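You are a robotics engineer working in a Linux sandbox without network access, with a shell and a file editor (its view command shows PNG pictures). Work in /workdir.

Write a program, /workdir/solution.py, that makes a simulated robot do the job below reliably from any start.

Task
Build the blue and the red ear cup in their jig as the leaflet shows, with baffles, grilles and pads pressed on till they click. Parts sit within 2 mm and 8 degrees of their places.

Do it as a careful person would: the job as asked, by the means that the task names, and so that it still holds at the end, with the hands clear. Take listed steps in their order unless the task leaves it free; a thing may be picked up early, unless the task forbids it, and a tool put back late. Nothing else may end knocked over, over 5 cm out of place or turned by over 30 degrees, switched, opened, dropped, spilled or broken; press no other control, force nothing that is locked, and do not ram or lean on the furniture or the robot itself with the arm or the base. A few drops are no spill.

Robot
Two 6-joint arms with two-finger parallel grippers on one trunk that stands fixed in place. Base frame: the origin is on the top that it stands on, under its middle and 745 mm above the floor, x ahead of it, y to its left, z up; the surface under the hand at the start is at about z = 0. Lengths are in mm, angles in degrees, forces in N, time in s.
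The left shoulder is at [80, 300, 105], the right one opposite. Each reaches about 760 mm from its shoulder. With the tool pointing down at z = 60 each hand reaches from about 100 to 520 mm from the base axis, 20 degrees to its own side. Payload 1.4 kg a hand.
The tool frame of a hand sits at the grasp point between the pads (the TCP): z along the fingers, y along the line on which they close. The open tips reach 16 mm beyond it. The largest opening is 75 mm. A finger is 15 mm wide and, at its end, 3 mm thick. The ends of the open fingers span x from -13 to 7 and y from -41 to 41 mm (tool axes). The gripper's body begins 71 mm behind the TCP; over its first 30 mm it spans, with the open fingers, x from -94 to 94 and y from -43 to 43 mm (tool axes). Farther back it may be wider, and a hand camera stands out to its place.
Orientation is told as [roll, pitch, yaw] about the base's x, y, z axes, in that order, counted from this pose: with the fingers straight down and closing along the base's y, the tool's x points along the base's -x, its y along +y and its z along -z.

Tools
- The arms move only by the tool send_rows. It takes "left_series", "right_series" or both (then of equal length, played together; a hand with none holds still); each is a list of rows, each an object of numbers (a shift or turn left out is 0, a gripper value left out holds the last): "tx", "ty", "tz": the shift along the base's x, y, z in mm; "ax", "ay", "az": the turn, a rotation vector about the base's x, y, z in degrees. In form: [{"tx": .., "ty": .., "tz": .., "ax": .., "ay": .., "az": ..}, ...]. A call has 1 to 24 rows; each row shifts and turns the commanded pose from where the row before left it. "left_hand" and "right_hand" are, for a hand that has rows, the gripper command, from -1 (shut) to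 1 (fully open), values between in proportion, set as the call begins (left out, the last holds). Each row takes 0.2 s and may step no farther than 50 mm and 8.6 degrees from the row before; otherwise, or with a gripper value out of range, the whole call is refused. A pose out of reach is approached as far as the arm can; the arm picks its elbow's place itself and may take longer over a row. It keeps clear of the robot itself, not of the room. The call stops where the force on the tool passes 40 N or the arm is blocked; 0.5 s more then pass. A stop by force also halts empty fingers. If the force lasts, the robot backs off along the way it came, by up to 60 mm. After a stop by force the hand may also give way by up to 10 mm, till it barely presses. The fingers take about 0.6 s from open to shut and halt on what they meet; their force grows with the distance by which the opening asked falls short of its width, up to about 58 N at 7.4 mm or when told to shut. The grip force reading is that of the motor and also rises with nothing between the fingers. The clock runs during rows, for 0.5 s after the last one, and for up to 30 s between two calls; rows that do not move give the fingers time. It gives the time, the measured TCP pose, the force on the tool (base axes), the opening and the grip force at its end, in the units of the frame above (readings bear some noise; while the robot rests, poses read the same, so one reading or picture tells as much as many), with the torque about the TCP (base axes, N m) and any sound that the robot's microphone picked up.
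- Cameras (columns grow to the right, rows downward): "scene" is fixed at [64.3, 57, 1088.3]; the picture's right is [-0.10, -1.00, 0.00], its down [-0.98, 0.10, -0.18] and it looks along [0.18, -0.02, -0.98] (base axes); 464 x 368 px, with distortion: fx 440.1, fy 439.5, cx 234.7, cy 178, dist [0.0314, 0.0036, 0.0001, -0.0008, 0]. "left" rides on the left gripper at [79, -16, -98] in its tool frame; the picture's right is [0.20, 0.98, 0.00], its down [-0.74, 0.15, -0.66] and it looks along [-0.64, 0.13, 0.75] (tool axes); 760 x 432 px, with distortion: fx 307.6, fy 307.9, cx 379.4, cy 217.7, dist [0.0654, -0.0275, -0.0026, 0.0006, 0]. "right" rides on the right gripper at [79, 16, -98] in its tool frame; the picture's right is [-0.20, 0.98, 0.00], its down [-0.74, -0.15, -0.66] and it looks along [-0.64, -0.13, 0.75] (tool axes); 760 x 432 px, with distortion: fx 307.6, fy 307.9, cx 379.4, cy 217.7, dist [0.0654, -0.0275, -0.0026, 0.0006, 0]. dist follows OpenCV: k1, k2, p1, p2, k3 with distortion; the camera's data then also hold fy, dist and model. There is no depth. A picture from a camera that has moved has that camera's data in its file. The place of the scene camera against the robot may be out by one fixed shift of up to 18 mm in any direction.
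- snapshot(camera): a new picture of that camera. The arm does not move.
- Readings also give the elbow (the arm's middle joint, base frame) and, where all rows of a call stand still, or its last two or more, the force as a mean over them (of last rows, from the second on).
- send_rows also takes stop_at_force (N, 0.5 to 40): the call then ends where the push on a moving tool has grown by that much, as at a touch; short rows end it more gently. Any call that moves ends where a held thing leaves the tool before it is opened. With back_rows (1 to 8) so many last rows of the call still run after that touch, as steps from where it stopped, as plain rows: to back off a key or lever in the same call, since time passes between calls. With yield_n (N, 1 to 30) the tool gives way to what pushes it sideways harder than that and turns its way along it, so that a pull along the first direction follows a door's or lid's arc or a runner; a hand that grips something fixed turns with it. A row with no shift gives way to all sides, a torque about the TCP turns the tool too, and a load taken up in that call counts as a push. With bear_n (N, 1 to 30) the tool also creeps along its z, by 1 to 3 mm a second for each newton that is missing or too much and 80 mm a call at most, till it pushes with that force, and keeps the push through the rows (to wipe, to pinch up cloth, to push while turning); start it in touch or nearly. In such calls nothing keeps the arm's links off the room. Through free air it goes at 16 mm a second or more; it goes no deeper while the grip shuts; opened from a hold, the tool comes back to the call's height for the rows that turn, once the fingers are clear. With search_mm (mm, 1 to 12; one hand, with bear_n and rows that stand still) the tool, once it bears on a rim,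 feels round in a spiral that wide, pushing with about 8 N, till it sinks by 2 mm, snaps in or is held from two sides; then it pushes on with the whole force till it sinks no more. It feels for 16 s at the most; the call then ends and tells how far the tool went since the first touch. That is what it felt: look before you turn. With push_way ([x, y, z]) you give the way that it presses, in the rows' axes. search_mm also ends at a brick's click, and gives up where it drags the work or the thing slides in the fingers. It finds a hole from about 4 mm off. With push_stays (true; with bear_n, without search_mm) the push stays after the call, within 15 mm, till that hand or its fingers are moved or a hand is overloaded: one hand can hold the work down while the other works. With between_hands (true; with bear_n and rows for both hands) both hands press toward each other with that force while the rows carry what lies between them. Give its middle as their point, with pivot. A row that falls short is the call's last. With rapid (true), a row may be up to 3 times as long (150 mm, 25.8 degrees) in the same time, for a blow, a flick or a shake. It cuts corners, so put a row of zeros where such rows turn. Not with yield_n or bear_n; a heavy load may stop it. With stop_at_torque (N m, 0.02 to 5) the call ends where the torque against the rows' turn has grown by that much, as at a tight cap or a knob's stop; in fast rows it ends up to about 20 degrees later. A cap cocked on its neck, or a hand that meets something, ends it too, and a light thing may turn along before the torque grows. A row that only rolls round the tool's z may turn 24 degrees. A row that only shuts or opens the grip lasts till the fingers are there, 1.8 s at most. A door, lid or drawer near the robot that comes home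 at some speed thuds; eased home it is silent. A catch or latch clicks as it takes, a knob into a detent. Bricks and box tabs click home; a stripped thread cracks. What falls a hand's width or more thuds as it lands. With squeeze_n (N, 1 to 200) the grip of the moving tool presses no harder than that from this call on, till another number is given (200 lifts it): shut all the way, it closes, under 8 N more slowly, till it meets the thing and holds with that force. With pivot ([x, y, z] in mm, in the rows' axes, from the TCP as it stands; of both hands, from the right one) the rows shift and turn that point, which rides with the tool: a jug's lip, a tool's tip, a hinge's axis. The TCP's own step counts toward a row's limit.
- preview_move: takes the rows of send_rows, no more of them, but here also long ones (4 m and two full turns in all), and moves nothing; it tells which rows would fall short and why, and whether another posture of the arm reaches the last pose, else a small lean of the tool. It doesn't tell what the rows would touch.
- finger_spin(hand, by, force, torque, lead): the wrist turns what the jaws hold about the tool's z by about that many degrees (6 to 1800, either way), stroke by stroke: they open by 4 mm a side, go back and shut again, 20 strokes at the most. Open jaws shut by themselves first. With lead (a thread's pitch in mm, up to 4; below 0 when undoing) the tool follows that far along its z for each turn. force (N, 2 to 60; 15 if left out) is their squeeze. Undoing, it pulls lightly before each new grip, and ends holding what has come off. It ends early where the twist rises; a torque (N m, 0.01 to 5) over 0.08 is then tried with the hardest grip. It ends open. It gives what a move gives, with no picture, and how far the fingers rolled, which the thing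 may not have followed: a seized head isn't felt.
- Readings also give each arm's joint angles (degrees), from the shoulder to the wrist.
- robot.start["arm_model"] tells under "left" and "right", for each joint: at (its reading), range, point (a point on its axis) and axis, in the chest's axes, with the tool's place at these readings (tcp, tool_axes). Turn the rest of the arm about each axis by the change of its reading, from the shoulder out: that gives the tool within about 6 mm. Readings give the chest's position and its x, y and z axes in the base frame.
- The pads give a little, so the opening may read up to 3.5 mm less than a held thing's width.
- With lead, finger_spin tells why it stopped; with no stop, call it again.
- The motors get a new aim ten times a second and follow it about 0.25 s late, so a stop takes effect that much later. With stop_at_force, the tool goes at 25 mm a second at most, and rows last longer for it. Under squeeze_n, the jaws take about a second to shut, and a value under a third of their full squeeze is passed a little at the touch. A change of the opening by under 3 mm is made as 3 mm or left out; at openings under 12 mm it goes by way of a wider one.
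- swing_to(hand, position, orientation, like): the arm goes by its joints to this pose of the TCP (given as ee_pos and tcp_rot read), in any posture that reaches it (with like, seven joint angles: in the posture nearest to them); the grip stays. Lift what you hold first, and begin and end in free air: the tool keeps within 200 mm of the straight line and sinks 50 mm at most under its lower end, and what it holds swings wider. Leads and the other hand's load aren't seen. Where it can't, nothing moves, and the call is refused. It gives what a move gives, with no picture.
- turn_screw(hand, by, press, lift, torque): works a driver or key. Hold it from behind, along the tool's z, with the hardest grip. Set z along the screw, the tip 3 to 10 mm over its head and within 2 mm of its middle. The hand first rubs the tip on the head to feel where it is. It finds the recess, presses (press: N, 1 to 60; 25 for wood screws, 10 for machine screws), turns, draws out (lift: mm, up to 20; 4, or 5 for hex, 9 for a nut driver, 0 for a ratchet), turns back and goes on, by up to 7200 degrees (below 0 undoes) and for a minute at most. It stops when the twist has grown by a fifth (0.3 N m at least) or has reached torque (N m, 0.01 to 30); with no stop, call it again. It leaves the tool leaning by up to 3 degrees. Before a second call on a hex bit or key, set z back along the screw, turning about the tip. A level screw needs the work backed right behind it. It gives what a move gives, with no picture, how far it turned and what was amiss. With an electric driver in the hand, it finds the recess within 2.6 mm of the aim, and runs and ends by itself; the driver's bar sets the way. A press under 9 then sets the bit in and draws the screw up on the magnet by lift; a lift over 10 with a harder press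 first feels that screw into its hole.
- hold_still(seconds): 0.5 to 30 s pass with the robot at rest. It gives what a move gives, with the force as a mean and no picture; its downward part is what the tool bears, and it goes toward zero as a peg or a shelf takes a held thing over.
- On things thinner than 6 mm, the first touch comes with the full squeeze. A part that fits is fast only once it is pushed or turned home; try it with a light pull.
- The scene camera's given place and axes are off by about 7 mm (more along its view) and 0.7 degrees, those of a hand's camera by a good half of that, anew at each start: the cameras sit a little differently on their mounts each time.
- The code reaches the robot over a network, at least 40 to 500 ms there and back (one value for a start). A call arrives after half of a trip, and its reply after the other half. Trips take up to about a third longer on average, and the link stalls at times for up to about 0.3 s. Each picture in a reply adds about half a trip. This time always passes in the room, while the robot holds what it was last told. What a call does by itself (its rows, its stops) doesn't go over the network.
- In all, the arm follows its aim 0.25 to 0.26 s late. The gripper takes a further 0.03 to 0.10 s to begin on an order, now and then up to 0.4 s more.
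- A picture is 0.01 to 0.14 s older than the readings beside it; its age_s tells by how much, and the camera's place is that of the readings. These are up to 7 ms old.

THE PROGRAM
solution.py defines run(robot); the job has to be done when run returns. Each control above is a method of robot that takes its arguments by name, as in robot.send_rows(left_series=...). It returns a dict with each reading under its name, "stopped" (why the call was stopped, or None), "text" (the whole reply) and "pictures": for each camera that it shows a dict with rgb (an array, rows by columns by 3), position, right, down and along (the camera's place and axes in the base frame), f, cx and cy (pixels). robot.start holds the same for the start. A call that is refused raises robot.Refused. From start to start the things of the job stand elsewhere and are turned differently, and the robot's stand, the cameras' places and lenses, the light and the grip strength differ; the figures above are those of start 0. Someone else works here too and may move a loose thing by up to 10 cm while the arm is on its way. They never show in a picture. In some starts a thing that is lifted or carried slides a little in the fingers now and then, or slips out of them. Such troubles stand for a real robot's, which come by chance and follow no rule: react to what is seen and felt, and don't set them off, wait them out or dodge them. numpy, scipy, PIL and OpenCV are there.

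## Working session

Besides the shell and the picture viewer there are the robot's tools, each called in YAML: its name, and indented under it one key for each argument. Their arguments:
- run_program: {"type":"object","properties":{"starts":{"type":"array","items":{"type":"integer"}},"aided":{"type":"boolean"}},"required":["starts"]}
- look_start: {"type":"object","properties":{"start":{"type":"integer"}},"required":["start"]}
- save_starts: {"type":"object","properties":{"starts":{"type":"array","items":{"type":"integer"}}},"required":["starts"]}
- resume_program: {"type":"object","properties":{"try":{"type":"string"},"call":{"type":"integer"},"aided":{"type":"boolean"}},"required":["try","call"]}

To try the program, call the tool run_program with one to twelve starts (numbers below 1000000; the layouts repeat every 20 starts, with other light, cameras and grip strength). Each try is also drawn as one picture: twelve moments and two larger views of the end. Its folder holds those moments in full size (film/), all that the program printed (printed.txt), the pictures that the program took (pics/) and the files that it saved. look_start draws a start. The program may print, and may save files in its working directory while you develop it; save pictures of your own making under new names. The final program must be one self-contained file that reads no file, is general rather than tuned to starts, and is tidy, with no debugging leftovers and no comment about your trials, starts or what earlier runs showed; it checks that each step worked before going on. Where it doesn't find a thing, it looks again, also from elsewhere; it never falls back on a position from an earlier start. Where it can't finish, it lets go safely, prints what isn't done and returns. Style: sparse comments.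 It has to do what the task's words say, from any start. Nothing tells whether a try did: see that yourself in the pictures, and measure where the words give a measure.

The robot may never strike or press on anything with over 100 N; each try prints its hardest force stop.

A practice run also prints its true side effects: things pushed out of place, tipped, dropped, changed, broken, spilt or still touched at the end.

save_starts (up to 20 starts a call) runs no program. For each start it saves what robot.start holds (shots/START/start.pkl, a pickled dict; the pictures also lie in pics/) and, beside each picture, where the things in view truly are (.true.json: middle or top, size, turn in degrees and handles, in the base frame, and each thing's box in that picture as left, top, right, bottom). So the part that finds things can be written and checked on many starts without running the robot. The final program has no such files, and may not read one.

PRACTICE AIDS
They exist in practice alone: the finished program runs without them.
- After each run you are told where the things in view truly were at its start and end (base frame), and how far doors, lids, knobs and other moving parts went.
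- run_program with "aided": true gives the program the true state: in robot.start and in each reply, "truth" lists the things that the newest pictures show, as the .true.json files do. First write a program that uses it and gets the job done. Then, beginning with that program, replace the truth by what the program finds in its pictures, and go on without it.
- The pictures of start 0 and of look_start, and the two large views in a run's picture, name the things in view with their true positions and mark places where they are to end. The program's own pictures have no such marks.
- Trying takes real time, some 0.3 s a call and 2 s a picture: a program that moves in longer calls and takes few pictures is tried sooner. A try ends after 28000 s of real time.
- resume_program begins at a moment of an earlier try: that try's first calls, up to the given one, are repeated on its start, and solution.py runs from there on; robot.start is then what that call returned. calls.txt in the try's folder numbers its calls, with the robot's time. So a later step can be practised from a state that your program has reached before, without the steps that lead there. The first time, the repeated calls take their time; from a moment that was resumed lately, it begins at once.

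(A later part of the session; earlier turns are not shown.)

```bash
cd /workdir; cat src/a_base.py src/b_arm.py
```

```text
"""Builds the blue and the red ear cup in their jig, in the order of the leaflet."""
import cv2
import numpy as np
from scipy.ndimage import gaussian_filter1d
from scipy.spatial.transform import Rotation

X, Y, Z = np.eye(3)


class Trouble(Exception):
    """A step went wrong, but can be tried again."""


def trace(*what):  # DEV
    pass  # DEV


def unit(v):
    return v / (np.linalg.norm(v, axis=-1, keepdims=True) + 1e-12)


def turn(degrees):
    return cv2.Rodrigues(np.radians(np.asarray(degrees, float)))[0]


def turn_of(R):
    return Rotation.from_matrix(R).as_rotvec(degrees=True)


def frame(R=None, p=(0, 0, 0)):
    T = np.eye(4)
    T[:3, 3] = p
    if R is not None:
        T[:3, :3] = R
    return T


def inverse(T):
    return frame(T[:3, :3].T, -T[:3, :3].T @ T[:3, 3])


def apply(T, points):
    return np.asarray(points) @ T[:3, :3].T + T[:3, 3]


def shifted(T, v):
    return frame(T[:3, :3], T[:3, 3] + v)


def nudged(T, step):
    """T shifted by step[:3] and turned about its own origin by step[3:]."""
    return frame(turn(step[3:]) @ T[:3, :3], T[:3, 3] + step[:3])


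def step_between(A, B):
    return np.r_[B[:3, 3] - A[:3, 3], turn_of(B[:3, :3] @ A[:3, :3].T)]


def angle_between(a, b):
    return np.degrees(np.arccos(np.clip(unit(a) @ unit(b), -1, 1)))


def turn_onto(a, b):
    axis = np.cross(a, b)
    return turn(unit(axis if np.linalg.norm(axis) > 1e-9 else X) * angle_between(a, b))


def nearest_rotation(M):
    u, _, v = np.linalg.svd(np.array(M, float))
    return u @ v


def hand_axes(heading, lean=0.0):
    """Fingers down, the camera facing the heading, the tips leaning that way."""
    return turn(Z * heading) @ turn(-Y * lean) @ np.diag([-1.0, 1.0, -1.0])


def ramp(value, low, high):
    return np.clip((value - low) / (high - low), 0, 1)


def ring(radius, z=0.0, count=48):
    a = np.arange(count) * 2 * np.pi / count
    return np.c_[radius * np.cos(a), radius * np.sin(a), np.full(count, float(z))]


def spread(corners, counts, inset=0.08):
    """Points and directions along a chain of straight edges."""
    corners = np.array(corners, float)
    points, ways = [], []
    for a, b, count in zip(corners, corners[1:], counts):
        t = inset + (1 - 2 * inset) * (np.arange(count) + 0.5) / count
        points.append(a + t[:, None] * (b - a))
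        ways.append(np.tile(unit(b - a), (count, 1)))
    return np.vstack(points), np.vstack(ways)


# ---------------------------------------------------------------- arms

JOINTS = [0, 1, 3, 4, 5, 6]
# Degrees by which a motor's aim has to lead its joint, for either way.
FRICTION = np.array([[-0.42, -1.25, -0.95, -0.6, -0.62, -0.6], [0.38, 0.8, 0.8, 0.65, 0.58, 0.6]])
SCATTER = np.array([0.12, 0.2, 0.2, 0.12, 0.12, 0.15])
TAP_YIELD = np.array([0.26, 0.56, 0.47, 0.33, 0.34, 0.33])
BACKLASH = np.array([0.17, 0.05, 0.01, 0.11, 0.12, 0.06])
FULL_GAP = 75.0
TIP = 16.0
# Spread of an arm's unknown errors: joint zeros, backlash, sag, tool and foot (shift, turn).
ERROR_SPREAD = np.r_[0.6, 0.7, 0.7, 4, 2, 2.5, 0.06, 0.03, 0.02, 0.05, 0.05, 0.04, [0.25] * 4,
                     0.7, 0.7, 1.2, [0.3] * 3, [25.0] * 3, 0.25, 0.9]
SAG = np.array([0.3, 0.35, 0.95, 0.8])  # degrees that the shoulder, elbow and wrist joints give under their load


class Arm:
    """One arm: its readings, its true pose as calibrated, and moves that allow for its friction."""

    def __init__(self, robot, side):
        self.robot, self.side = robot, side
        self.sign = 1 if side == "left" else -1
        start = robot.start
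        model = start["arm_model"][side]
        chest = np.array(start["chest position"]) * Z
        self.zero = np.array(model["at"])[JOINTS]
        self.limits = np.array(model["range"])[JOINTS].T
        self.pivots = np.array(model["point"])[JOINTS] + chest
        self.axes = unit(np.array(model["axis"])[JOINTS])
        self.rest = frame(nearest_rotation(np.array(model["tool_axes"]).T), model["tcp"] + chest)
        self.foot = self.pivots[0] * [1, 1, 0]
        self.given_mount = inverse(self.rest) @ camera_frame(start["pictures"][side])
        self.mount = self.given_mount.copy()
        self.errors = np.zeros(len(ERROR_SPREAD))
        self.gains = np.ones(3, np.float32)
        self.local = np.eye(4)
        self.lead = FRICTION.copy()
        self.slack = np.zeros(6)
        self.angles = self.zero.copy()
        self.read(start)
        self.aim = self.angles.copy()
        self.held = self.in_hand = self.parked = None

    def chain(self, angles):
        """The tool's pose, its change per degree of each joint, and the joints' places."""
        R, t = np.eye(3), np.zeros(3)
        axes, pivots = np.empty((6, 3)), np.empty((6, 3))
        for i in range(6):
            axes[i], pivots[i] = R @ self.axes[i], R @ self.pivots[i] + t
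            R = R @ turn(self.axes[i] * (angles[i] - self.zero[i]))
            t = pivots[i] - R @ self.pivots[i]
        T = frame(R, t) @ self.rest
        return T, np.vstack([np.radians(np.cross(axes, T[:3, 3] - pivots)).T, axes.T]), pivots

    def modelled(self, angles, slack, errors):
        T, J, pivots = self.chain(angles)
        reach = [np.linalg.norm((p - self.foot)[:2]) for p in (pivots[1], pivots[2], pivots[4])]
        links = angles + errors[:6] - slack * (BACKLASH + errors[6:12])
        wrist = np.sum(J[3:].T * np.cross(Z, apply(T, [-40, 0, -120]) - pivots), 1)[3:5] / 100
        links[1:5] += (SAG + errors[12:16]) * np.r_[(reach[1] + 2 * reach[2]) / 800 - 1, (reach[2] - reach[1]) / 300 - 1, wrist]
        T = self.chain(links)[0] @ nudged(np.eye(4), errors[16:22])
        return nudged(frame(p=self.foot), np.r_[errors[22:], 0]) @ shifted(T, -self.foot)

    def pose_at(self, angles, slack=0.0):
        return self.local @ self.modelled(angles, slack, self.errors)

    @property
    def pose(self):
        return self.pose_at(self.angles, self.slack)

    def solve(self, target, angles=None):
        """Joint angles for a true pose, and their distance from the joints' ends (below 0: out of reach)."""
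        angles = (self.angles if angles is None else angles).copy()
        weight = np.r_[1, 1, 1, 3, 3, 3]
        for _ in range(25):
            miss = step_between(self.pose_at(angles), target) * weight
            if np.abs(miss).max() < 0.03:
                return angles, min((angles - self.limits[0]).min(), (self.limits[1] - angles).min())
            J = self.chain(angles)[1] * weight[:, None]
            change = np.linalg.solve(J.T @ J + 0.01 * np.eye(6), J.T @ miss)
            angles += change * min(1, 30 / np.abs(change).max())
        return angles, -99.0

    def follow(self, angles):
        self.slack = np.clip(self.slack + (angles - self.angles) / BACKLASH, -1, 1)
        self.angles = angles

    def refine(self, angles, seen, weight):
        """Joint angles that agree with both the given ones and a pose of the tool."""
        T, J, _ = self.chain(angles)
        J = J * weight[:, None]
        return angles + np.linalg.solve(J.T @ J + np.eye(6), J.T @ (step_between(T, seen) * weight))

    def read(self, reply, path=()):
        side = self.side
        R = Rotation.from_euler("xyz", reply[side + "_tcp_rot"], degrees=True).as_matrix() @ hand_axes(0)
        angles = self.refine(np.array(reply[side + "_joint angles"])[JOINTS],
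                             frame(R, reply[side + "_ee_pos"]), np.r_[1, 1, 1, 0.7, 0.7, 0.7])
        for via in path:
            self.follow(np.where(np.abs(via - angles) > 0.7, via, self.angles))
        self.follow(angles)
        self.gap = reply[side + "_finger_gap"]
        self.force = np.array(reply[side + "_contact_force"])
        self.moment = np.array(reply[side + "_moment"])

    def rows_to(self, aims):
        rows, T = [], self.chain(self.aim)[0]
        for aim in aims:
            following = self.chain(aim)[0]
            step = step_between(T, following)
            count = int(max(np.linalg.norm(step[:3]) / 49, np.linalg.norm(step[3:]) / 8.5)) + 1
            rows += [dict(zip(("tx", "ty", "tz", "ax", "ay", "az"), map(float, step / count)))] * count
            T = following
        return rows

    def send(self, aims, path=(), gap=None, **options):
        """Commands these motor aims, one row each."""
        if gap is not None:
            options[self.side + "_hand"] = float(np.clip(2 * gap / FULL_GAP - 1, -1, 1))
        before = self.angles
        reply = self.robot.send_rows(**{self.side + "_series": self.rows_to(aims)}, **options)
        upset = reply["stopped"] or "out of reach" in reply["text"]
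        self.read(reply, () if upset else path)
        self.aim = self.angles.copy() if upset else aims[-1].copy()
        trace("send", self, aims, before, reply, options)  # DEV
        return reply

    def aims_for(self, path, care=0.0):
        """Motor aims that lead each joint by its friction, so that it comes to rest on the path."""
        aims, last = [], self.angles
        way = np.zeros(6)
        for angles in path:
            way = np.where(np.abs(angles - last) > 0.02, np.sign(angles - last), way)
            lead = np.where(way > 0, self.lead[1], np.where(way < 0, self.lead[0], self.lead.mean(0)))
            aim = angles + lead + way * (BACKLASH - care * SCATTER)
            aims.append(np.clip(aim, self.limits[0] + 0.3, self.limits[1] - 0.3))
            last = angles
        return aims, way

    def learn(self, before, way):
        lead = self.aim - self.angles
        for j in np.flatnonzero(way):
            k = int(way[j] > 0)
            if (self.angles[j] - before[j]) * way[j] > 0.15 or (lead[j] - self.lead[k, j]) * way[j] > 0:
                self.lead[k, j] += 0.5 * (np.clip(lead[j], FRICTION[k, j] - 0.55, FRICTION[k, j] + 0.55) - self.lead[k, j])

    def run(self, path, gap=None, rest=0, care=0.0, free=True, **options):
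        """Follows a path of joint angles."""
        for i in range(0, len(path), 14):
            part = path[i:i + 14]
            aims, way = self.aims_for(part, care)
            aims += aims[-1:] * (rest if i + 14 >= len(path) else 0)
            before = self.angles if len(part) < 3 else part[-3]
            reply = self.send(aims, part, gap, **options)
            if reply["stopped"] or "out of reach" in reply["text"]:
                raise Trouble("the %s arm was stopped (%s)" % (self.side, reply["stopped"] or "out of reach"))
            if free:
                self.learn(before, way)
        return reply

    def line(self, target, start=None, pace=30.0):
        """Joint angles along a straight line of the tool, or None where it leaves the arm's reach."""
        angles = self.angles if start is None else start
        begin = self.pose_at(angles)
        step = step_between(begin, target)
        count = int(max(np.linalg.norm(step[:3]) / pace, np.linalg.norm(step[3:]) / 6)) + 1
        path = []
        for i in range(count):
            angles, margin = self.solve(nudged(begin, step * (i + 1) / count), angles)
            if margin < 0:
                return None
            path.append(angles)
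        return path

    def sweep(self, start, end):
        """Joint angles along an even turn of all joints."""
        fine = [self.chain(start + (end - start) * t)[0] for t in np.linspace(0, 1, 7)]
        steps = np.array([step_between(a, b) for a, b in zip(fine, fine[1:])])
        count = int(6 * max(np.linalg.norm(steps[:, :3], axis=1).max() / 38,
                            np.linalg.norm(steps[:, 3:], axis=1).max() / 7.3)) + 1
        return [start + (end - start) * (i + 1) / count for i in range(count)]

    def allowed(self, path):
        """Whether the robot would follow this path without meeting itself."""
        rows = self.rows_to(path[::-(len(path) // 12 + 1)][::-1])
        if len(rows) > 24:
            poses = [self.chain(a)[0] for a in [self.aim] + path[::-(len(path) // 22 + 1)][::-1]]
            rows = [dict(zip(rows[0], map(float, step_between(a, b)))) for a, b in zip(poses, poses[1:])]
        return "every row is in reach" in self.robot.preview_move(**{self.side + "_series": rows})["text"]

    def move(self, target, pace=30.0, **options):
        path = self.line(target, pace=pace)
        if path is None:
            raise Trouble("the %s arm does not reach that far" % self.side)
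        return self.run(path, **options)

    def ease(self):
        """The motor aims at which no joint is inclined to creep."""
        return self.angles + FRICTION.mean(0)

    def tap(self, change, boost=0.0):
        """Turns joints by small angles with a short pulse, which is surer than a step against friction."""
        way = np.sign(change)
        wanted = np.abs(change) + (1 - self.slack * way) * BACKLASH
        pulse = way * np.minimum(np.ptp(FRICTION, axis=0) / 2 + 0.15 + wanted / TAP_YIELD + boost, 4)
        self.send([np.clip(self.ease() + pulse, self.limits[0] + 0.3, self.limits[1] - 0.3), self.ease() + 0.5 * change])

    def settle(self, target, point=TIP * Z, across=0.5, along=0.7, tilt=1.5, tries=9):
        """Edges on till a point of the tool is where the target puts it; the wrist does the finest part."""
        tolerance = np.r_[across, across, along, tilt, tilt, 2 * tilt]
        offset, boost = frame(p=point), np.zeros(6)
        for attempt in range(tries + 1):
            now = self.pose @ offset
            miss = step_between(now, target @ offset) / tolerance
            worst = max(np.hypot(*miss[:2]), abs(miss[2]), np.hypot(*miss[3:5]), abs(miss[5]))
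            if worst < 1 + 0.06 * attempt or attempt == tries:
                break
            J = self.chain(self.angles)[1]
            J[:3] += np.radians(np.cross(J[3:].T, now[:3, :3] @ point)).T
            J /= tolerance[:, None]
            options = []
            for bits in range(1, 64):
                used = [j for j in range(6) if bits >> j & 1]
                change = np.zeros(6)
                change[used] = np.linalg.lstsq(J[:, used], miss, rcond=None)[0]
                scatter = (0.04 + 0.2 * np.abs(change[used]))
                options.append((np.sum((J @ change - miss) ** 2) + np.sum((J[:, used] * scatter) ** 2), bits, change))
            change, before = 0.85 * min(options)[2], self.angles
            boost = np.where(boost * change > 0, boost, 0)
            self.tap(change, np.abs(boost))
            stuck = (self.angles - before) * np.sign(change) < 0.3 * np.abs(change)
            boost = np.where(stuck, boost + 0.3 * np.sign(change), 0)
        trace("settle", self.side, attempt, (miss * tolerance).round(2))  # DEV
        return worst

    def dip(self, depth, wiggle=0.0):
        """Lowers the hand by the shoulder alone, or leans on what is in the way; the wrist may circle meanwhile."""
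        aim = self.ease()
        first = self.angles[1] + FRICTION[1, 1] - 0.2
        aim[1] = self.angles[1] + FRICTION[1, 1] - depth / self.chain(self.angles)[1][2, 1]
        count = int(depth / 2) + 1
        aims = np.tile(aim, (count + (13 if wiggle else 1), 1))
        aims[:count, 1] = np.linspace(first, aim[1], count + 1)[1:]
        if wiggle:
            radii = 0.7 + wiggle * np.array([0.2, 0.4, 0.6, 0.8, 1, 1, 1, 1, 1, 0.7, 0.4, 0.1])[:, None] / [3.2, 2.4]
            aims[count:-1, 3:5] += radii * ring(1, 0, 6)[np.arange(12) % 6, :2]
        return self.send(list(aims))

    def drift(self, point):
        """How a point moves for each millimetre of a dip."""
        T, J, _ = self.chain(self.angles)
        way = J[:3, 1] + np.radians(np.cross(J[3:, 1], point - self.pose[:3, 3]))
        return way / -way[2]

    def fingers(self, gap, rest=3, **options):
        """Opens or shuts the hand, the joints at ease where they stand."""
        return self.send([self.ease()] * rest, gap=gap, **options)

    def look(self):
        data = self.robot.snapshot(camera=self.side)["pictures"][self.side]
        self.follow(self.refine(self.angles, camera_frame(data) @ inverse(self.given_mount), np.r_[0.5, 0.5, 0.5, 1, 1, 1]))
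        picture = Picture(data, self)
        trace("picture", picture, data)  # DEV
        return picture
```

```bash
cd /workdir; cat src/c_pic.py src/d_jig.py src/e_parts.py
```

```text
# ---------------------------------------------------------------- pictures

# A finger's outline in the tool's frame, y counted outward from its pad.
FINGER = np.array([[6.1, 20.6, -43], [6, 7.6, -11.5], [6, 2.8, TIP], [6, 0.2, TIP], [-6.5, -0.2, TIP],
                   [-46.7, 1.8, -30]])
FINGER_ROOT = np.array([[6.1, 24, -58], [6.1, 2, -58], [-30, 24, -58], [-70, 3, -50], [-46.7, 12, -30], [-6.5, 2.8, TIP]])


def camera_frame(data):
    return frame(nearest_rotation(np.array([data["right"], data["down"], data["along"]]).T), data["position"])


def finger_points(shape, gap, side):
    return (shape + Y * (gap if gap > 0.5 else -2.2) / 2) * [1, side, 1]


class Picture:
    """A hand camera's picture with the arm's state when it was taken."""

    def __init__(self, data, arm):
        self.arm, self.raw = arm, np.ascontiguousarray(data["rgb"])
        self.focus, self.centre = np.array([data["f"], data["fy"]]), np.array([data["cx"], data["cy"]])
        self.lens = np.array(data["dist"], float)
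        self.angles, self.slack, self.gap = arm.angles.copy(), arm.slack.copy(), arm.gap
        self.jig_view = None
        self.update()

    def update(self):
        self.tool = self.arm.pose_at(self.angles, self.slack)
        self.pose = self.tool @ self.arm.mount
        self.free = self.free_of_hand()

    def pixels(self, seen):
        """Pixels of points given in the camera's frame."""
        depth = np.maximum(seen[..., 2], 1e-3)
        x, y = seen[..., 0] / depth, seen[..., 1] / depth
        r = np.minimum(x * x + y * y, 2.6)
        k1, k2, p1, p2, k3 = self.lens
        g = 1 + r * (k1 + r * (k2 + r * k3))
        bent = np.stack([x * g + 2 * p1 * x * y + p2 * (r + 2 * x * x),
                         y * g + p1 * (r + 2 * y * y) + 2 * p2 * x * y], -1)
        return np.clip(bent * self.focus + self.centre, -9000, 9000)

    def project(self, points):
        return self.pixels((points - self.pose[:3, 3]) @ self.pose[:3, :3])

    def scale_at(self, point):
        """Pixels per millimetre."""
        return self.focus[0] / max((point - self.pose[:3, 3]) @ self.pose[:3, 2], 30)

    def on_level(self, pixels, z):
        K = np.array([[self.focus[0], 0, self.centre[0]], [0, self.focus[1], self.centre[1]], [0, 0, 1]])
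        flat = cv2.undistortPoints(np.array(pixels, float).reshape(-1, 1, 2), K, self.lens)[:, 0]
        rays = np.c_[flat, np.ones(len(flat))] @ self.pose[:3, :3].T
        return self.pose[:3, 3] + rays * ((z - self.pose[2, 3]) / np.minimum(rays[:, 2], -1e-3))[:, None]

    def free_of_hand(self):
        mask = np.ones(self.raw.shape[:2], np.uint8)
        to_camera = inverse(self.arm.mount)
        for side in (1, -1):
            corners = finger_points(np.vstack([FINGER, FINGER_ROOT]), self.gap, side)
            for piece in (corners[[1, 2, 3, 4, 5, 11]], corners[[0, 1, 3, 5, 6, 7, 8, 9]]):
                outline = cv2.convexHull(np.int32(self.pixels(apply(to_camera, piece)) * 8))
                cv2.fillConvexPoly(mask, outline, 0, cv2.LINE_8, 3)
        mask[-90:, 60:-60] = 0
        mask[:2] = mask[-2:] = mask[:, :2] = mask[:, -2:] = 0
        return cv2.erode(mask, np.ones((5, 5), np.uint8))

    def sample(self, image, pixels, how=cv2.INTER_LINEAR):
        flat = np.float32(pixels).reshape(-1, 2)
        padded = np.zeros((-(-max(len(flat), 1) // 256) * 256, 2), np.float32)
        padded[:len(flat)] = flat
        values = cv2.remap(image, padded.reshape(-1, 256, 2), None, how)
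        return values.reshape((-1,) + image.shape[2:])[:len(flat)].reshape(pixels.shape[:-1] + image.shape[2:])

    def colours(self, pixels):
        return self.sample(self.raw, pixels) * self.arm.gains

    def roughness(self):
        grey = cv2.GaussianBlur(np.float32(self.raw).mean(-1), (0, 0), 0.8)
        return ramp(np.hypot(*np.gradient(grey)) / (grey + 20), 0.01, 0.05)

    def shows(self, pixels):
        return self.sample(self.free, pixels, cv2.INTER_NEAREST) > 0

    def across_edges(self, pixels, normals, reach):
        """Colours along short lines across edges, with their rates of change."""
        steps = np.arange(-reach - 2.5, reach + 2.51, 0.5)
        line = pixels[:, None] + steps[:, None] * normals[:, None]
        along = normals[:, None, ::-1] * [0.8, -0.8]
        colour = sum(np.float32(self.sample(self.raw, line + k * along, cv2.INTER_CUBIC)) for k in (-1, 0, 1))
        colour *= self.arm.gains / 3
        return steps, colour, gaussian_filter1d(colour, 1.3, axis=1, order=1) * 2


def best_edges(steps, strength, trust=1.0):
    """Offset and strength of the best edge on each line."""
    reach = steps[-1] - 2.5
    inner = strength[:, 1:-1]
    peaks = np.zeros_like(strength)
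    peaks[:, 1:-1] = inner * ((inner >= strength[:, :-2]) & (inner >= strength[:, 2:]))
    peaks = np.maximum(peaks, 0) * trust * (np.abs(steps) <= reach)
    k = np.clip(np.argmax(np.sqrt(peaks) * np.exp(-0.35 * (steps / reach) ** 2), 1), 1, len(steps) - 2)
    rows = np.arange(len(k))
    a, b, c = strength[rows, k - 1], strength[rows, k], strength[rows, k + 1]
    return steps[k] + np.clip(0.25 * (a - c) / np.minimum(a - 2 * b + c, -1e-6), -0.5, 0.5), peaks[rows, k]


def edge_normals(project, points, ways, inward):
    """Pixels of edge points, and the unit normals there that point to the inner side."""
    pixels = project(points)
    normals = unit(project(points + 0.1 * ways) - pixels)[:, ::-1] * [-1, 1]
    side = np.sign(np.sum((project(points + 0.1 * inward) - pixels) * normals, 1))
    return pixels, normals * side[:, None]


def fit_pose(pose, misses, scale, prior, spread_of_prior):
    """Robust least squares on misses(pose), in pixels; gives the pose and its information matrix."""
    stiffness = np.diag(1 / np.asarray(spread_of_prior, float) ** 2) if np.ndim(spread_of_prior) == 1 else spread_of_prior
    for _ in range(3):
        miss = misses(pose)
        J = np.array([(misses(nudged(pose, 0.02 * e)) - miss) / 0.02 for e in np.eye(6)]).T
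        weight = 1 / (1 + (miss / scale) ** 2) ** 2 / (2 * scale) ** 2
        information = J.T @ (J * weight[:, None])
        pose = nudged(pose, np.linalg.solve(information + stiffness,
                                            stiffness @ step_between(pose, prior) - J.T @ (weight * miss)))
    return pose, information


def find_camera_mount(arm, pictures):
    """Fits the camera's place on the hand to the outline of the open fingers."""
    mean = Picture.__new__(Picture)
    mean.__dict__.update(pictures[0].__dict__, raw=np.mean([np.float32(p.raw) for p in pictures], 0))
    points, ways, inward = [], [], []
    for side in (1, -1):
        corners = finger_points(FINGER, np.median([p.gap for p in pictures]), side)
        p, w = spread(corners, (16, 12, 3, 5, 24), 0.15)
        points.append(p), ways.append(w), inward.append(corners[[1, 3, 5]].mean(0) - p)
    points, ways, inward = np.vstack(points), np.vstack(ways), np.vstack(inward)
    tool = given = inverse(arm.given_mount)
    for reach in (32, 20, 10, 5, 3, 2, 2):
        pixels, normals = edge_normals(lambda p: mean.pixels(apply(tool, p)), points, ways, inward)
        steps, colour, change = mean.across_edges(pixels, normals, reach)
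        offset, strength = best_edges(steps, -change[..., 1] / (colour[..., 1] + 15))
        good = strength > 0.03
        found = pixels + offset[:, None] * normals
        tool, _ = fit_pose(tool, lambda T: np.sum((mean.pixels(apply(T, points)) - found) * normals, 1)[good],
                           reach / 3, given, [8, 8, 8, 0.25, 0.25, 0.25])
    trace("mount", arm.side, (inverse(tool) - arm.given_mount)[:3, 3].round(1), np.mean(good & (np.abs(offset) < 1)).round(2))  # DEV
    if np.mean(good & (np.abs(offset) < 1)) < 0.6:
        raise Trouble("the %s fingers were not made out" % arm.side)
    arm.mount = inverse(tool)


# ---------------------------------------------------------------- the jig

JIG_TOP = 8.0
JIG_HALF = np.array([49.4, 104.2])
NEST_Y = {"blue": 52.0, "red": -52.0}
NEST_OUTER, NEST_INNER, NEST_HEIGHT = 32.0, 27.7, 6.5
LABEL_X, LABEL_HALF = (-47.3, -34.1), 17.0


def jig_edges():
    """Points, directions and kinds (0 plate, 1 label, 2 and 3 a nest's outer and inner rim) of the jig's edges."""
    x, y = JIG_HALF
    pieces = [spread([(x, y, 0), (-x, y, 0), (-x, -y, 0), (x, -y, 0), (x, y, 0)], (20, 40, 20, 40), 0.04) + (0,)]
    for middle in NEST_Y.values():
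        (near, far), low, high = LABEL_X, middle - LABEL_HALF, middle + LABEL_HALF
        pieces.append(spread([(near, low, 0), (far, low, 0), (far, high, 0), (near, high, 0)], (4, 10, 4), 0.15) + (1,))
        for kind, radius, way in ((2, NEST_OUTER, 1), (3, NEST_INNER, -1)):
            pieces.append((ring(radius, NEST_HEIGHT) + middle * Y, way * np.cross(Z, ring(1)), kind))
    return (np.vstack([p[0] for p in pieces]), np.vstack([p[1] for p in pieces]),
            np.concatenate([np.full(len(p[0]), p[2]) for p in pieces]))


JIG_EDGES = jig_edges()


def spot_jig(picture):
    """A first guess at the jig's pose: a pale plate with a blue and a red label, on the green top."""
    cell = 3.0
    xs, ys = np.arange(60, 560, cell), np.arange(-400, 400, cell)
    pixels = picture.project(np.stack(np.broadcast_arrays(xs[:, None], ys, JIG_TOP), -1))
    colour, shown = picture.colours(pixels) + 4, picture.shows(pixels)
    r, g, b = np.moveaxis(colour / colour.sum(-1, keepdims=True), -1, 0)
    layers = [np.float32(layer * shown) for layer in (
        (np.ptp([r, g, b], axis=0) < 0.09) & (colour.mean(-1) > 75), g - r > 0.12, b - r > 0.22, r - g > 0.25)]
    layers[1] *= g > b
    layers[2] *= b > g
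    u, v = np.meshgrid(np.arange(-26, 27) * cell, np.arange(-44, 45) * cell, indexing="ij")
    best = (0, None)
    for yaw in range(-15, 16, 3):
        x, y = apply(frame(turn(-Z * yaw)), np.stack([u, v, 0 * u], -1)).transpose(2, 0, 1)[:2]
        outside = np.maximum(np.abs(x) - JIG_HALF[0], np.abs(y) - JIG_HALF[1])
        labels = [(np.abs(x - np.mean(LABEL_X)) < 9) & (np.abs(y - middle) < 20) for middle in NEST_Y.values()]
        masks = [outside < 0, (outside > 0) & (outside < 20)] + labels
        score = 1
        for layer, mask in zip(layers, masks):
            score = score * (0.1 + cv2.filter2D(layer, -1, np.float32(mask / mask.sum()), borderType=cv2.BORDER_CONSTANT))
        i, j = np.unravel_index(np.argmax(score), score.shape)
        if score[i, j] > best[0]:
            best = (score[i, j], frame(turn(Z * yaw), (xs[i], ys[j], JIG_TOP)))
    return best


def fit_jig(picture, guess, reaches, leeway, hidden=None):
    """The jig's pose as this picture sees it, its information matrix, and how many edge points agree."""
    points, ways, kinds = JIG_EDGES
    pose = guess
    for reach in reaches:
        pixels, normals = edge_normals(lambda p: picture.project(apply(pose, p)), points, ways, np.cross(Z, ways))
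        steps, colour, change = picture.across_edges(pixels, normals, reach)
        kind = kinds[:, None]
        strength = np.where(kind == 0, change[..., ::2].mean(-1), np.where(kind == 1, -change[..., 1], change.mean(-1)))
        outer, inner = np.roll(colour, 5, 1), np.roll(colour, -5, 1)
        pale = np.where(kind == 1, outer.min(-1) / (outer.max(-1) + 1), inner.min(-1) / (inner.max(-1) + 1))
        green = ramp((outer[..., 1] - outer[..., 0]) / (outer.sum(-1) + 10), 0.0, 0.06)
        offset, strength = best_edges(steps, strength, ramp(pale, 0.55, 0.75) * np.where(kind == 0, 0.3 + 0.7 * green, 1))
        found = pixels + offset[:, None] * normals
        shown = picture.shows(pixels) & picture.shows(found) & ((kinds < 2) | (reach < 6))
        if hidden is not None:
            shown &= ~hidden(apply(pose, points))
        good = shown & (strength > 4)
        if good.sum() < 30:
            return guess, np.zeros((6, 6)), 0, 0.0

        def misses(T):
            return np.sum((picture.project(apply(T, points[good])) - found[good]) * normals[good], 1)

        pose, information = fit_pose(pose, misses, max(reach / 3, 0.6), guess, leeway)
    agreeing = int(np.sum(np.abs(misses(pose)) < 0.6))
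    return pose, information, agreeing, agreeing / shown.sum()


def balance_colours(arm, pictures, jig):
    """Scales the camera's colours so that the jig's plate looks a light grey."""
    plate = apply(jig, np.stack(np.broadcast_arrays(np.arange(-30, 46, 5.0)[:, None], np.arange(-100, 101, 5), 0), -1))
    seen = []
    for picture in pictures:
        pixels = picture.project(plate)
        seen.append(picture.sample(picture.raw, pixels)[picture.shows(pixels)] + 1.0)
    seen = np.vstack(seen)
    clear = seen[seen.max(1) < 250]
    arm.gains = np.float32(190 / np.median(seen[:, 1]) / np.median(clear / clear[:, 1:2], 0))


def calibrate(arms, pictures, jig):
    """Fits the arms' errors and the jig's place to all views of the jig; gives the jig's pose."""
    count = len(ERROR_SPREAD)
    views = [p for p in pictures if p.jig_view is not None]
    stiffness = np.diag(np.r_[np.tile(1 / ERROR_SPREAD ** 2, len(arms)), 1e-6, 1e-6, 1e-4])
    for _ in range(4):
        A = stiffness.copy()
        b = -stiffness @ np.concatenate([arm.errors for arm in arms] + [np.zeros(3)])
        for i, arm in enumerate(arms):
            # The readings are within a few millimetres where the arm starts.
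            drift = [(arm.modelled(arm.zero, 0, arm.errors + 0.02 * e) - arm.rest)[:3, 3] for e in np.eye(count + 1, count)]
            J, own = (drift[:-1] - drift[-1]).T / 0.02, slice(count * i, count * (i + 1))
            A[own, own] += J.T @ J / 9
            b[own] -= J.T @ drift[-1] / 9
        for picture in views:
            arm, (seen, information) = picture.arm, picture.jig_view

            def misses(errors):
                return step_between(jig, arm.modelled(picture.angles, picture.slack, errors) @ arm.mount @ seen)

            miss = misses(arm.errors)
            J = np.zeros((6, len(b)))
            first = count * arms.index(arm)
            J[:, first:first + count] = np.array([misses(arm.errors + 0.02 * e) - miss for e in np.eye(count)]).T / 0.02
            J[[0, 1, 5], [-3, -2, -1]] = -1
            weight = np.linalg.inv(np.linalg.inv(information + 1e-4 * np.eye(6)) + np.diag([0.1] * 3 + [0.01] * 3))
            weight /= max(1, np.sqrt(miss @ weight @ miss) / 4)
            A += J.T @ weight @ J
            b -= J.T @ weight @ miss
        change = np.linalg.solve(A, b)
        for i, arm in enumerate(arms):
            arm.errors = arm.errors + change[count * i:count * (i + 1)]
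        jig = nudged(jig, np.r_[change[-3:-1], 0, 0, 0, change[-1]])
    for picture in pictures:
        picture.update()
    return jig


# ---------------------------------------------------------------- the parts

MATERIALS = [None, "tint", "white", "green", "gold", "black", "grey"]


def likeness(material, colour):
    """How well white-balanced colours suit a material, from 0 to 1."""
    total = colour.sum(-1) + 15
    r, g, b = np.moveaxis(colour, -1, 0) / total
    if material == "blue":
        return ramp(b - r, 0.08, 0.22) * ramp(b - g, 0.0, 0.08)
    if material == "red":
        return ramp(r - g, 0.15, 0.3)
    if material == "gold":
        return ramp(g - b, 0.08, 0.14) * ramp(r - g, -0.02, 0.02) * ramp(g - r, -0.25, -0.18)
    if material == "green":
        return ramp(g - r, 0.08, 0.16) * ramp(g - b, 0.135, 0.19)
    if material == "mat":
        return ramp(g - r, 0.05, 0.1) * ramp(g - b, 0.02, 0.06)
    if material == "wood":
        return ramp(g - b, 0.03, 0.05) * (r > g) * (r - g < 0.07) * (g - b < 0.11) * ramp(total, 170, 230)
    neutral = 1 - ramp(np.ptp([r, g, b], axis=0), 0.07, 0.17)
    if material == "black":
        return neutral * (1 - ramp(total, 170, 300))
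    return neutral * (1 if material == "shaded" else ramp(total, 110, 220))


class Shape:
    """A turned part. Its profile runs round the solid part, outward along the bottom: (r, z, material, sharp)."""

    CELL = 0.1

    def __init__(self, profile, block=None):
        self.corners = np.array([p[:2] for p in profile], float)
        self.radius, self.height = self.corners[:, 0].max(), max(self.corners[:, 1].max(), block[2][1] if block else 0)
        self.faces = np.roll(self.corners, -1, 0) - self.corners
        self.normals = unit(self.faces[:, ::-1] * [1, -1])
        self.block = block
        cells = np.stack(np.meshgrid(np.arange(0, self.radius + 1, self.CELL), np.arange(-1, self.height + 1, self.CELL)), -1)
        offsets = cells[:, :, None] - self.corners
        along = np.clip(np.sum(offsets * self.faces, -1) / np.sum(self.faces ** 2, -1), 0, 1)
        nearest = np.argmin(np.linalg.norm(offsets - along[..., None] * self.faces, axis=-1), -1)
        solid = np.zeros(cells.shape[:2], np.uint8)
        cv2.fillPoly(solid, [np.int32((self.corners + [0, 1]) / self.CELL)], 1)
        self.section = solid * np.uint8([MATERIALS.index(p[2]) for p in profile])[nearest]
        self.distances = self.CELL * cv2.distanceTransform(np.pad(1 - solid, ((120, 120), (0, 120)), constant_values=1), cv2.DIST_L2, 5)
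        rims = []
        for i, (r, z, _, sharp) in enumerate(profile):
            if r > 0 and sharp >= 0:
                out = ring(1, 0, int(np.clip(2.4 * r, 20, 60)))
                sides = [out * n[0] + Z * n[1] for n in self.normals[[i - 1, i]]]
                rims.append(np.c_[out * r + Z * z, np.cross(Z, out), *sides, np.full(len(out), sharp)])
        if block:
            rims += list(self.block_rims())
        self.rims = np.vstack(rims)

    def block_rims(self):
        long, short, (low, high), wall = self.block
        for inset, way in ((0, 1), (wall, -1)):
            corners = np.array([[1, 1, 0], [-1, 1, 0], [-1, -1, 0], [1, -1, 0], [1, 1, 0]]) * [long - inset, short - inset, 0]
            for a, b in zip(corners, corners[1:]):
                out = np.cross(unit(b - a), Z)
                edges = [(a + high * Z, b + high * Z, Z, way * out, 1)]
                if way > 0:
                    edges += [(a + low * Z, b + low * Z, Z, out, 1), (b + low * Z, b + high * Z, out, unit(b - a), 0)]
                for first, last, one, other, sharp in edges:
                    points, ways = spread([first, last], [int(np.linalg.norm(last - first) / 1.6)], 0.1)
                    yield np.c_[points, ways, np.tile(np.r_[one, other, sharp], (len(points), 1))]

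    def material_at(self, points):
        x, y, z = np.moveaxis(points, -1, 0)
        rows, columns = self.section.shape
        found = self.section[np.clip((z + 1) / self.CELL + 0.5, 0, rows - 1).astype(int),
                             np.minimum(np.hypot(x, y) / self.CELL + 0.5, columns - 1).astype(int)]
        if self.block:
            long, short, (low, high), _ = self.block
            found[(np.abs(x) < long) & (np.abs(y) < short) & (z > low) & (z < high)] = MATERIALS.index("white")
        return found

    def distance(self, points):
        """How far points lie from the part, up to about 12 mm."""
        x, y, z = np.moveaxis(points, -1, 0)
        rows, columns = self.distances.shape
        found = self.distances[np.clip((z + 13) / self.CELL + 0.5, 0, rows - 1).astype(int),
                               np.minimum(np.hypot(x, y) / self.CELL + 0.5, columns - 1).astype(int)]
        if self.block:
            long, short, (low, high), _ = self.block
            found = np.minimum(found, np.linalg.norm(np.maximum(
                np.abs(points - Z * (low + high) / 2) - [long, short, (high - low) / 2], 0), axis=-1))
        return found

    def cast(self, eye, points):
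        """The material that rays from the eye through these points meet, and how far before the points."""
        rays = unit(points - eye)
        size = np.hypot(self.radius, self.height / 2)
        lengths = (rays @ (Z * self.height / 2 - eye))[:, None] + np.arange(-size, size, 0.6)
        met = self.material_at(np.float32(eye) + np.float32(rays)[:, None] * np.float32(lengths)[..., None])
        first = np.arange(len(rays)), np.argmax(met > 0, 1)
        return met[first], np.where(met[first] > 0, np.linalg.norm(points - eye, axis=1) - lengths[first], -np.inf)

    def edges(self, eye):
        """Points and directions of the edges seen from the eye, with the material on either side."""
        points, ways, one, other, sharp = np.split(self.rims, [3, 6, 9, 12], 1)
        facing = [np.sum((eye - points) * n, 1) > 0 for n in (one, other)]
        chosen = (facing[0] != facing[1]) | (facing[0] & (sharp[:, 0] > 0))
        points, ways = [points[chosen]], [ways[chosen]]
        for corner, face, (out, up) in zip(self.corners, self.faces, self.normals):
            cosine = (out * corner[0] - up * (eye[2] - corner[1])) / (out * np.hypot(*eye[:2]) + 1e-9)
            if abs(cosine) < 1 and out > 0.2:
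                count = int(np.linalg.norm(face) / 1.5)
                for side in (1, -1):
                    R = turn(Z * np.degrees(np.arctan2(eye[1], eye[0]) + side * np.arccos(cosine)))[:, ::2]
                    points.append((corner + (np.arange(count)[:, None] + 0.5) / max(count, 1) * face) @ R.T)
                    ways.append(np.tile(R @ unit(face), (count, 1)))
        points, ways = np.vstack(points), np.vstack(ways)
        across = unit(np.cross(ways, points - eye))
        materials, before = self.cast(eye, np.vstack([points - 0.4 * across, points + 0.4 * across]))
        seen = before.reshape(2, -1).max(0) < 5
        return points[seen], across[seen], materials.reshape(2, -1).T[seen]


def profile_of(material, *corners):
    return [(c[0], c[1], c[3] if len(c) > 3 else material, c[2] if len(c) > 2 else 0) for c in corners]


SHAPES = {
    "shell": Shape(profile_of("tint", (6.25, 0), (23.3, 0, 1), (26.3, 4.9), (27.4, 7.6), (28, 17), (28, 24, 1), (25.2, 24, 1),
                              (25.2, 16), (24.4, 8), (22.1, 2.5), (6.25, 2.5))),
    "lens": Shape(profile_of("white", (0, 0), (4.8, 0), (5.8, 1), (5.8, 3.2), (9, 3.2), (9, 11, 1), (2.7, 11, 1), (2.7, 5), (0, 5))),
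    "board": Shape(profile_of("green", (0, 0, 0, "white"), (1.5, 0, 0, "white"), (2.5, 1.2, 0, "white"), (2.5, 4.9, -1), (15, 4.9),
                              (15, 6), (0, 6)), block=(6.5, 4.0, (6.0, 14.0), 1.1)),
    "baffle": Shape(profile_of("tint", (10.4, 0), (23.8, 0), (25, 1), (25, 3.9, -1), (28, 3.9), (28, 8), (10.4, 8, 1))),
    "driver": Shape(profile_of("black", (0, 0), (10, 0), (10, 7, -1), (20, 7), (20, 11.3), (18.35, 11.5, 1, "gold"), (0, 11.5))),
    "grille": Shape(profile_of("grey", (20.9, 0), (22.5, 0), (22.5, 7.5, 1), (0, 7.5), (0, 6.3), (20.9, 6.3, -1))),
    "pad": Shape(profile_of("black", (22.5, 0), (28.2, 0), (29, 3.8), (29, 10), (28.1, 12.2), (26.1, 14.8), (21.8, 17), (18.7, 15.7),
                            (15.7, 12.4), (15.4, 8.2), (22.5, 7.5, -1))),
}
CLOSED_CUP = Shape(profile_of("tint", (0, 0), (23.3, 0), (26.3, 4.9), (27.4, 7.6), (28, 17), (28, 28, 1), (10.4, 28, 1), (10.4, 20), (0, 20)))


class Part:
    def __init__(self, kind, colour, pose):
        self.kind, self.colour, self.pose, self.shape = kind, colour, pose, SHAPES[kind]
        self.agreement, self.failed, self.cup = 0.0, [], None

    @property
    def middle(self):
        return apply(self.pose, Z * self.shape.height / 2)

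    @property
    def lowest(self):
        return apply(self.pose, self.shape.rims[:, :3])[:, 2].min()

    @property
    def tilt(self):
        return angle_between(self.pose[:3, 2], Z)

    def suits(self, materials, colours):
        fits = np.ones(colours.shape[:-1], np.float32)
        for code in np.unique(materials[materials > 0]):
            name = self.colour if MATERIALS[code] == "tint" else MATERIALS[code]
            fits[materials == code] = likeness(name, colours[materials == code])
            if name in ("white", "grey"):
                fits[materials == code] = 0.4 * fits[materials == code] + 0.6 * likeness("shaded", colours[materials == code])
        return fits

    def hides(self, picture, points):
        to_part = inverse(self.pose)
        return self.shape.cast(apply(to_part, picture.pose[:3, 3]), apply(to_part, points))[1] > 1

    def match(self, picture, pose, reach, others=()):
        """Finds the part's edges in a picture: points, pixels per mm of their shift, misses in pixels, quality."""
        points, across, materials = self.shape.edges(apply(inverse(pose), picture.pose[:3, 3]))
        world, across = apply(pose, points), across @ pose[:3, :3].T
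        pixels = picture.project(world)
        shown = picture.shows(pixels)
        for other in others:
            shown[shown] = ~other.hides(picture, world[shown])
        if shown.sum() < 8:
            return np.zeros((0, 8))
        points, world, across, materials, pixels = (a[shown] for a in (points, world, across, materials, pixels))
        ways = unit(picture.project(world + 0.1 * np.cross(across, unit(world - picture.pose[:3, 3]))) - pixels)
        shift = (picture.project(world + 0.1 * across) - pixels) * 10
        normals = ways[:, ::-1] * [-1, 1]
        scale = np.sum(normals * shift, 1)
        normals *= np.sign(scale)[:, None]
        steps, colour, change = picture.across_edges(pixels, normals, reach)
        trust = 1
        for side, way in ((0, 1), (1, -1)):
            beside, own = np.roll(colour, 3 * way, 1), materials[:, side]
            unlike = 1 - 0.7 * self.suits(materials[:, 1 - side], beside)
            trust = trust * (0.03 + np.where(own[:, None] > 0, self.suits(own, beside), unlike))
        strength = np.linalg.norm(change, axis=-1) / np.sqrt(colour.sum(-1) + 60)
        offset, strength = best_edges(steps, strength, trust)
        return np.c_[points, across * np.abs(scale)[:, None] @ pose[:3, :3], -offset, ramp(strength, 0.08, 0.4)]

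    def fit(self, pictures, reaches, leeway, others=(), slack=1.0):
        """Fits the pose to the edges in these pictures, each of which may be out by about the slack."""
        guess, count = self.pose, len(pictures)
        stiffness = np.diag(1 / np.r_[leeway, [slack] * 3 * count] ** 2)
        self.shifts = np.zeros((count, 3))
        for reach in reaches:
            rows, edges = [], []
            for i, picture in enumerate(pictures):
                found = self.match(picture, shifted(self.pose, self.shifts[i]), max(reach * picture.scale_at(self.middle), 1.6), others)
                slopes = found[:, 3:6] @ self.pose[:3, :3].T
                levers = apply(self.pose, found[:, :3]) - self.middle
                rows.append(np.c_[slopes, np.radians(np.cross(levers, slopes)), np.kron(np.eye(count)[i], slopes)])
                edges.append(found[:, 6:])
            J, (miss, quality) = np.vstack(rows), np.vstack(edges).T
            if len(miss) < 20:
                self.agreement = 0.0
                return self
            scale = np.maximum(reach / 2.5 * np.linalg.norm(J[:, :3], axis=1), 0.6)
            centre = frame(p=Z * self.shape.height / 2)
            away = np.r_[step_between(guess @ centre, self.pose @ centre), self.shifts.ravel()]
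            change = np.zeros(len(away))
            for _ in range(4):
                weight = quality / (1 + ((miss + J @ change) / scale) ** 2) ** 2 / (2 * scale) ** 2
                information = J.T @ (J * weight[:, None]) + stiffness
                change = -np.linalg.solve(information, J.T @ (weight * miss) + stiffness @ away)
            self.pose = nudged(self.pose @ centre, change[:6]) @ inverse(centre)
            self.shifts += change[6:].reshape(-1, 3)
        self.agreement = np.mean(quality * (np.abs(miss + J @ change) < 0.9))
        self.doubt = np.sqrt(np.diag(np.linalg.inv(information)))[:6]
        return self
```

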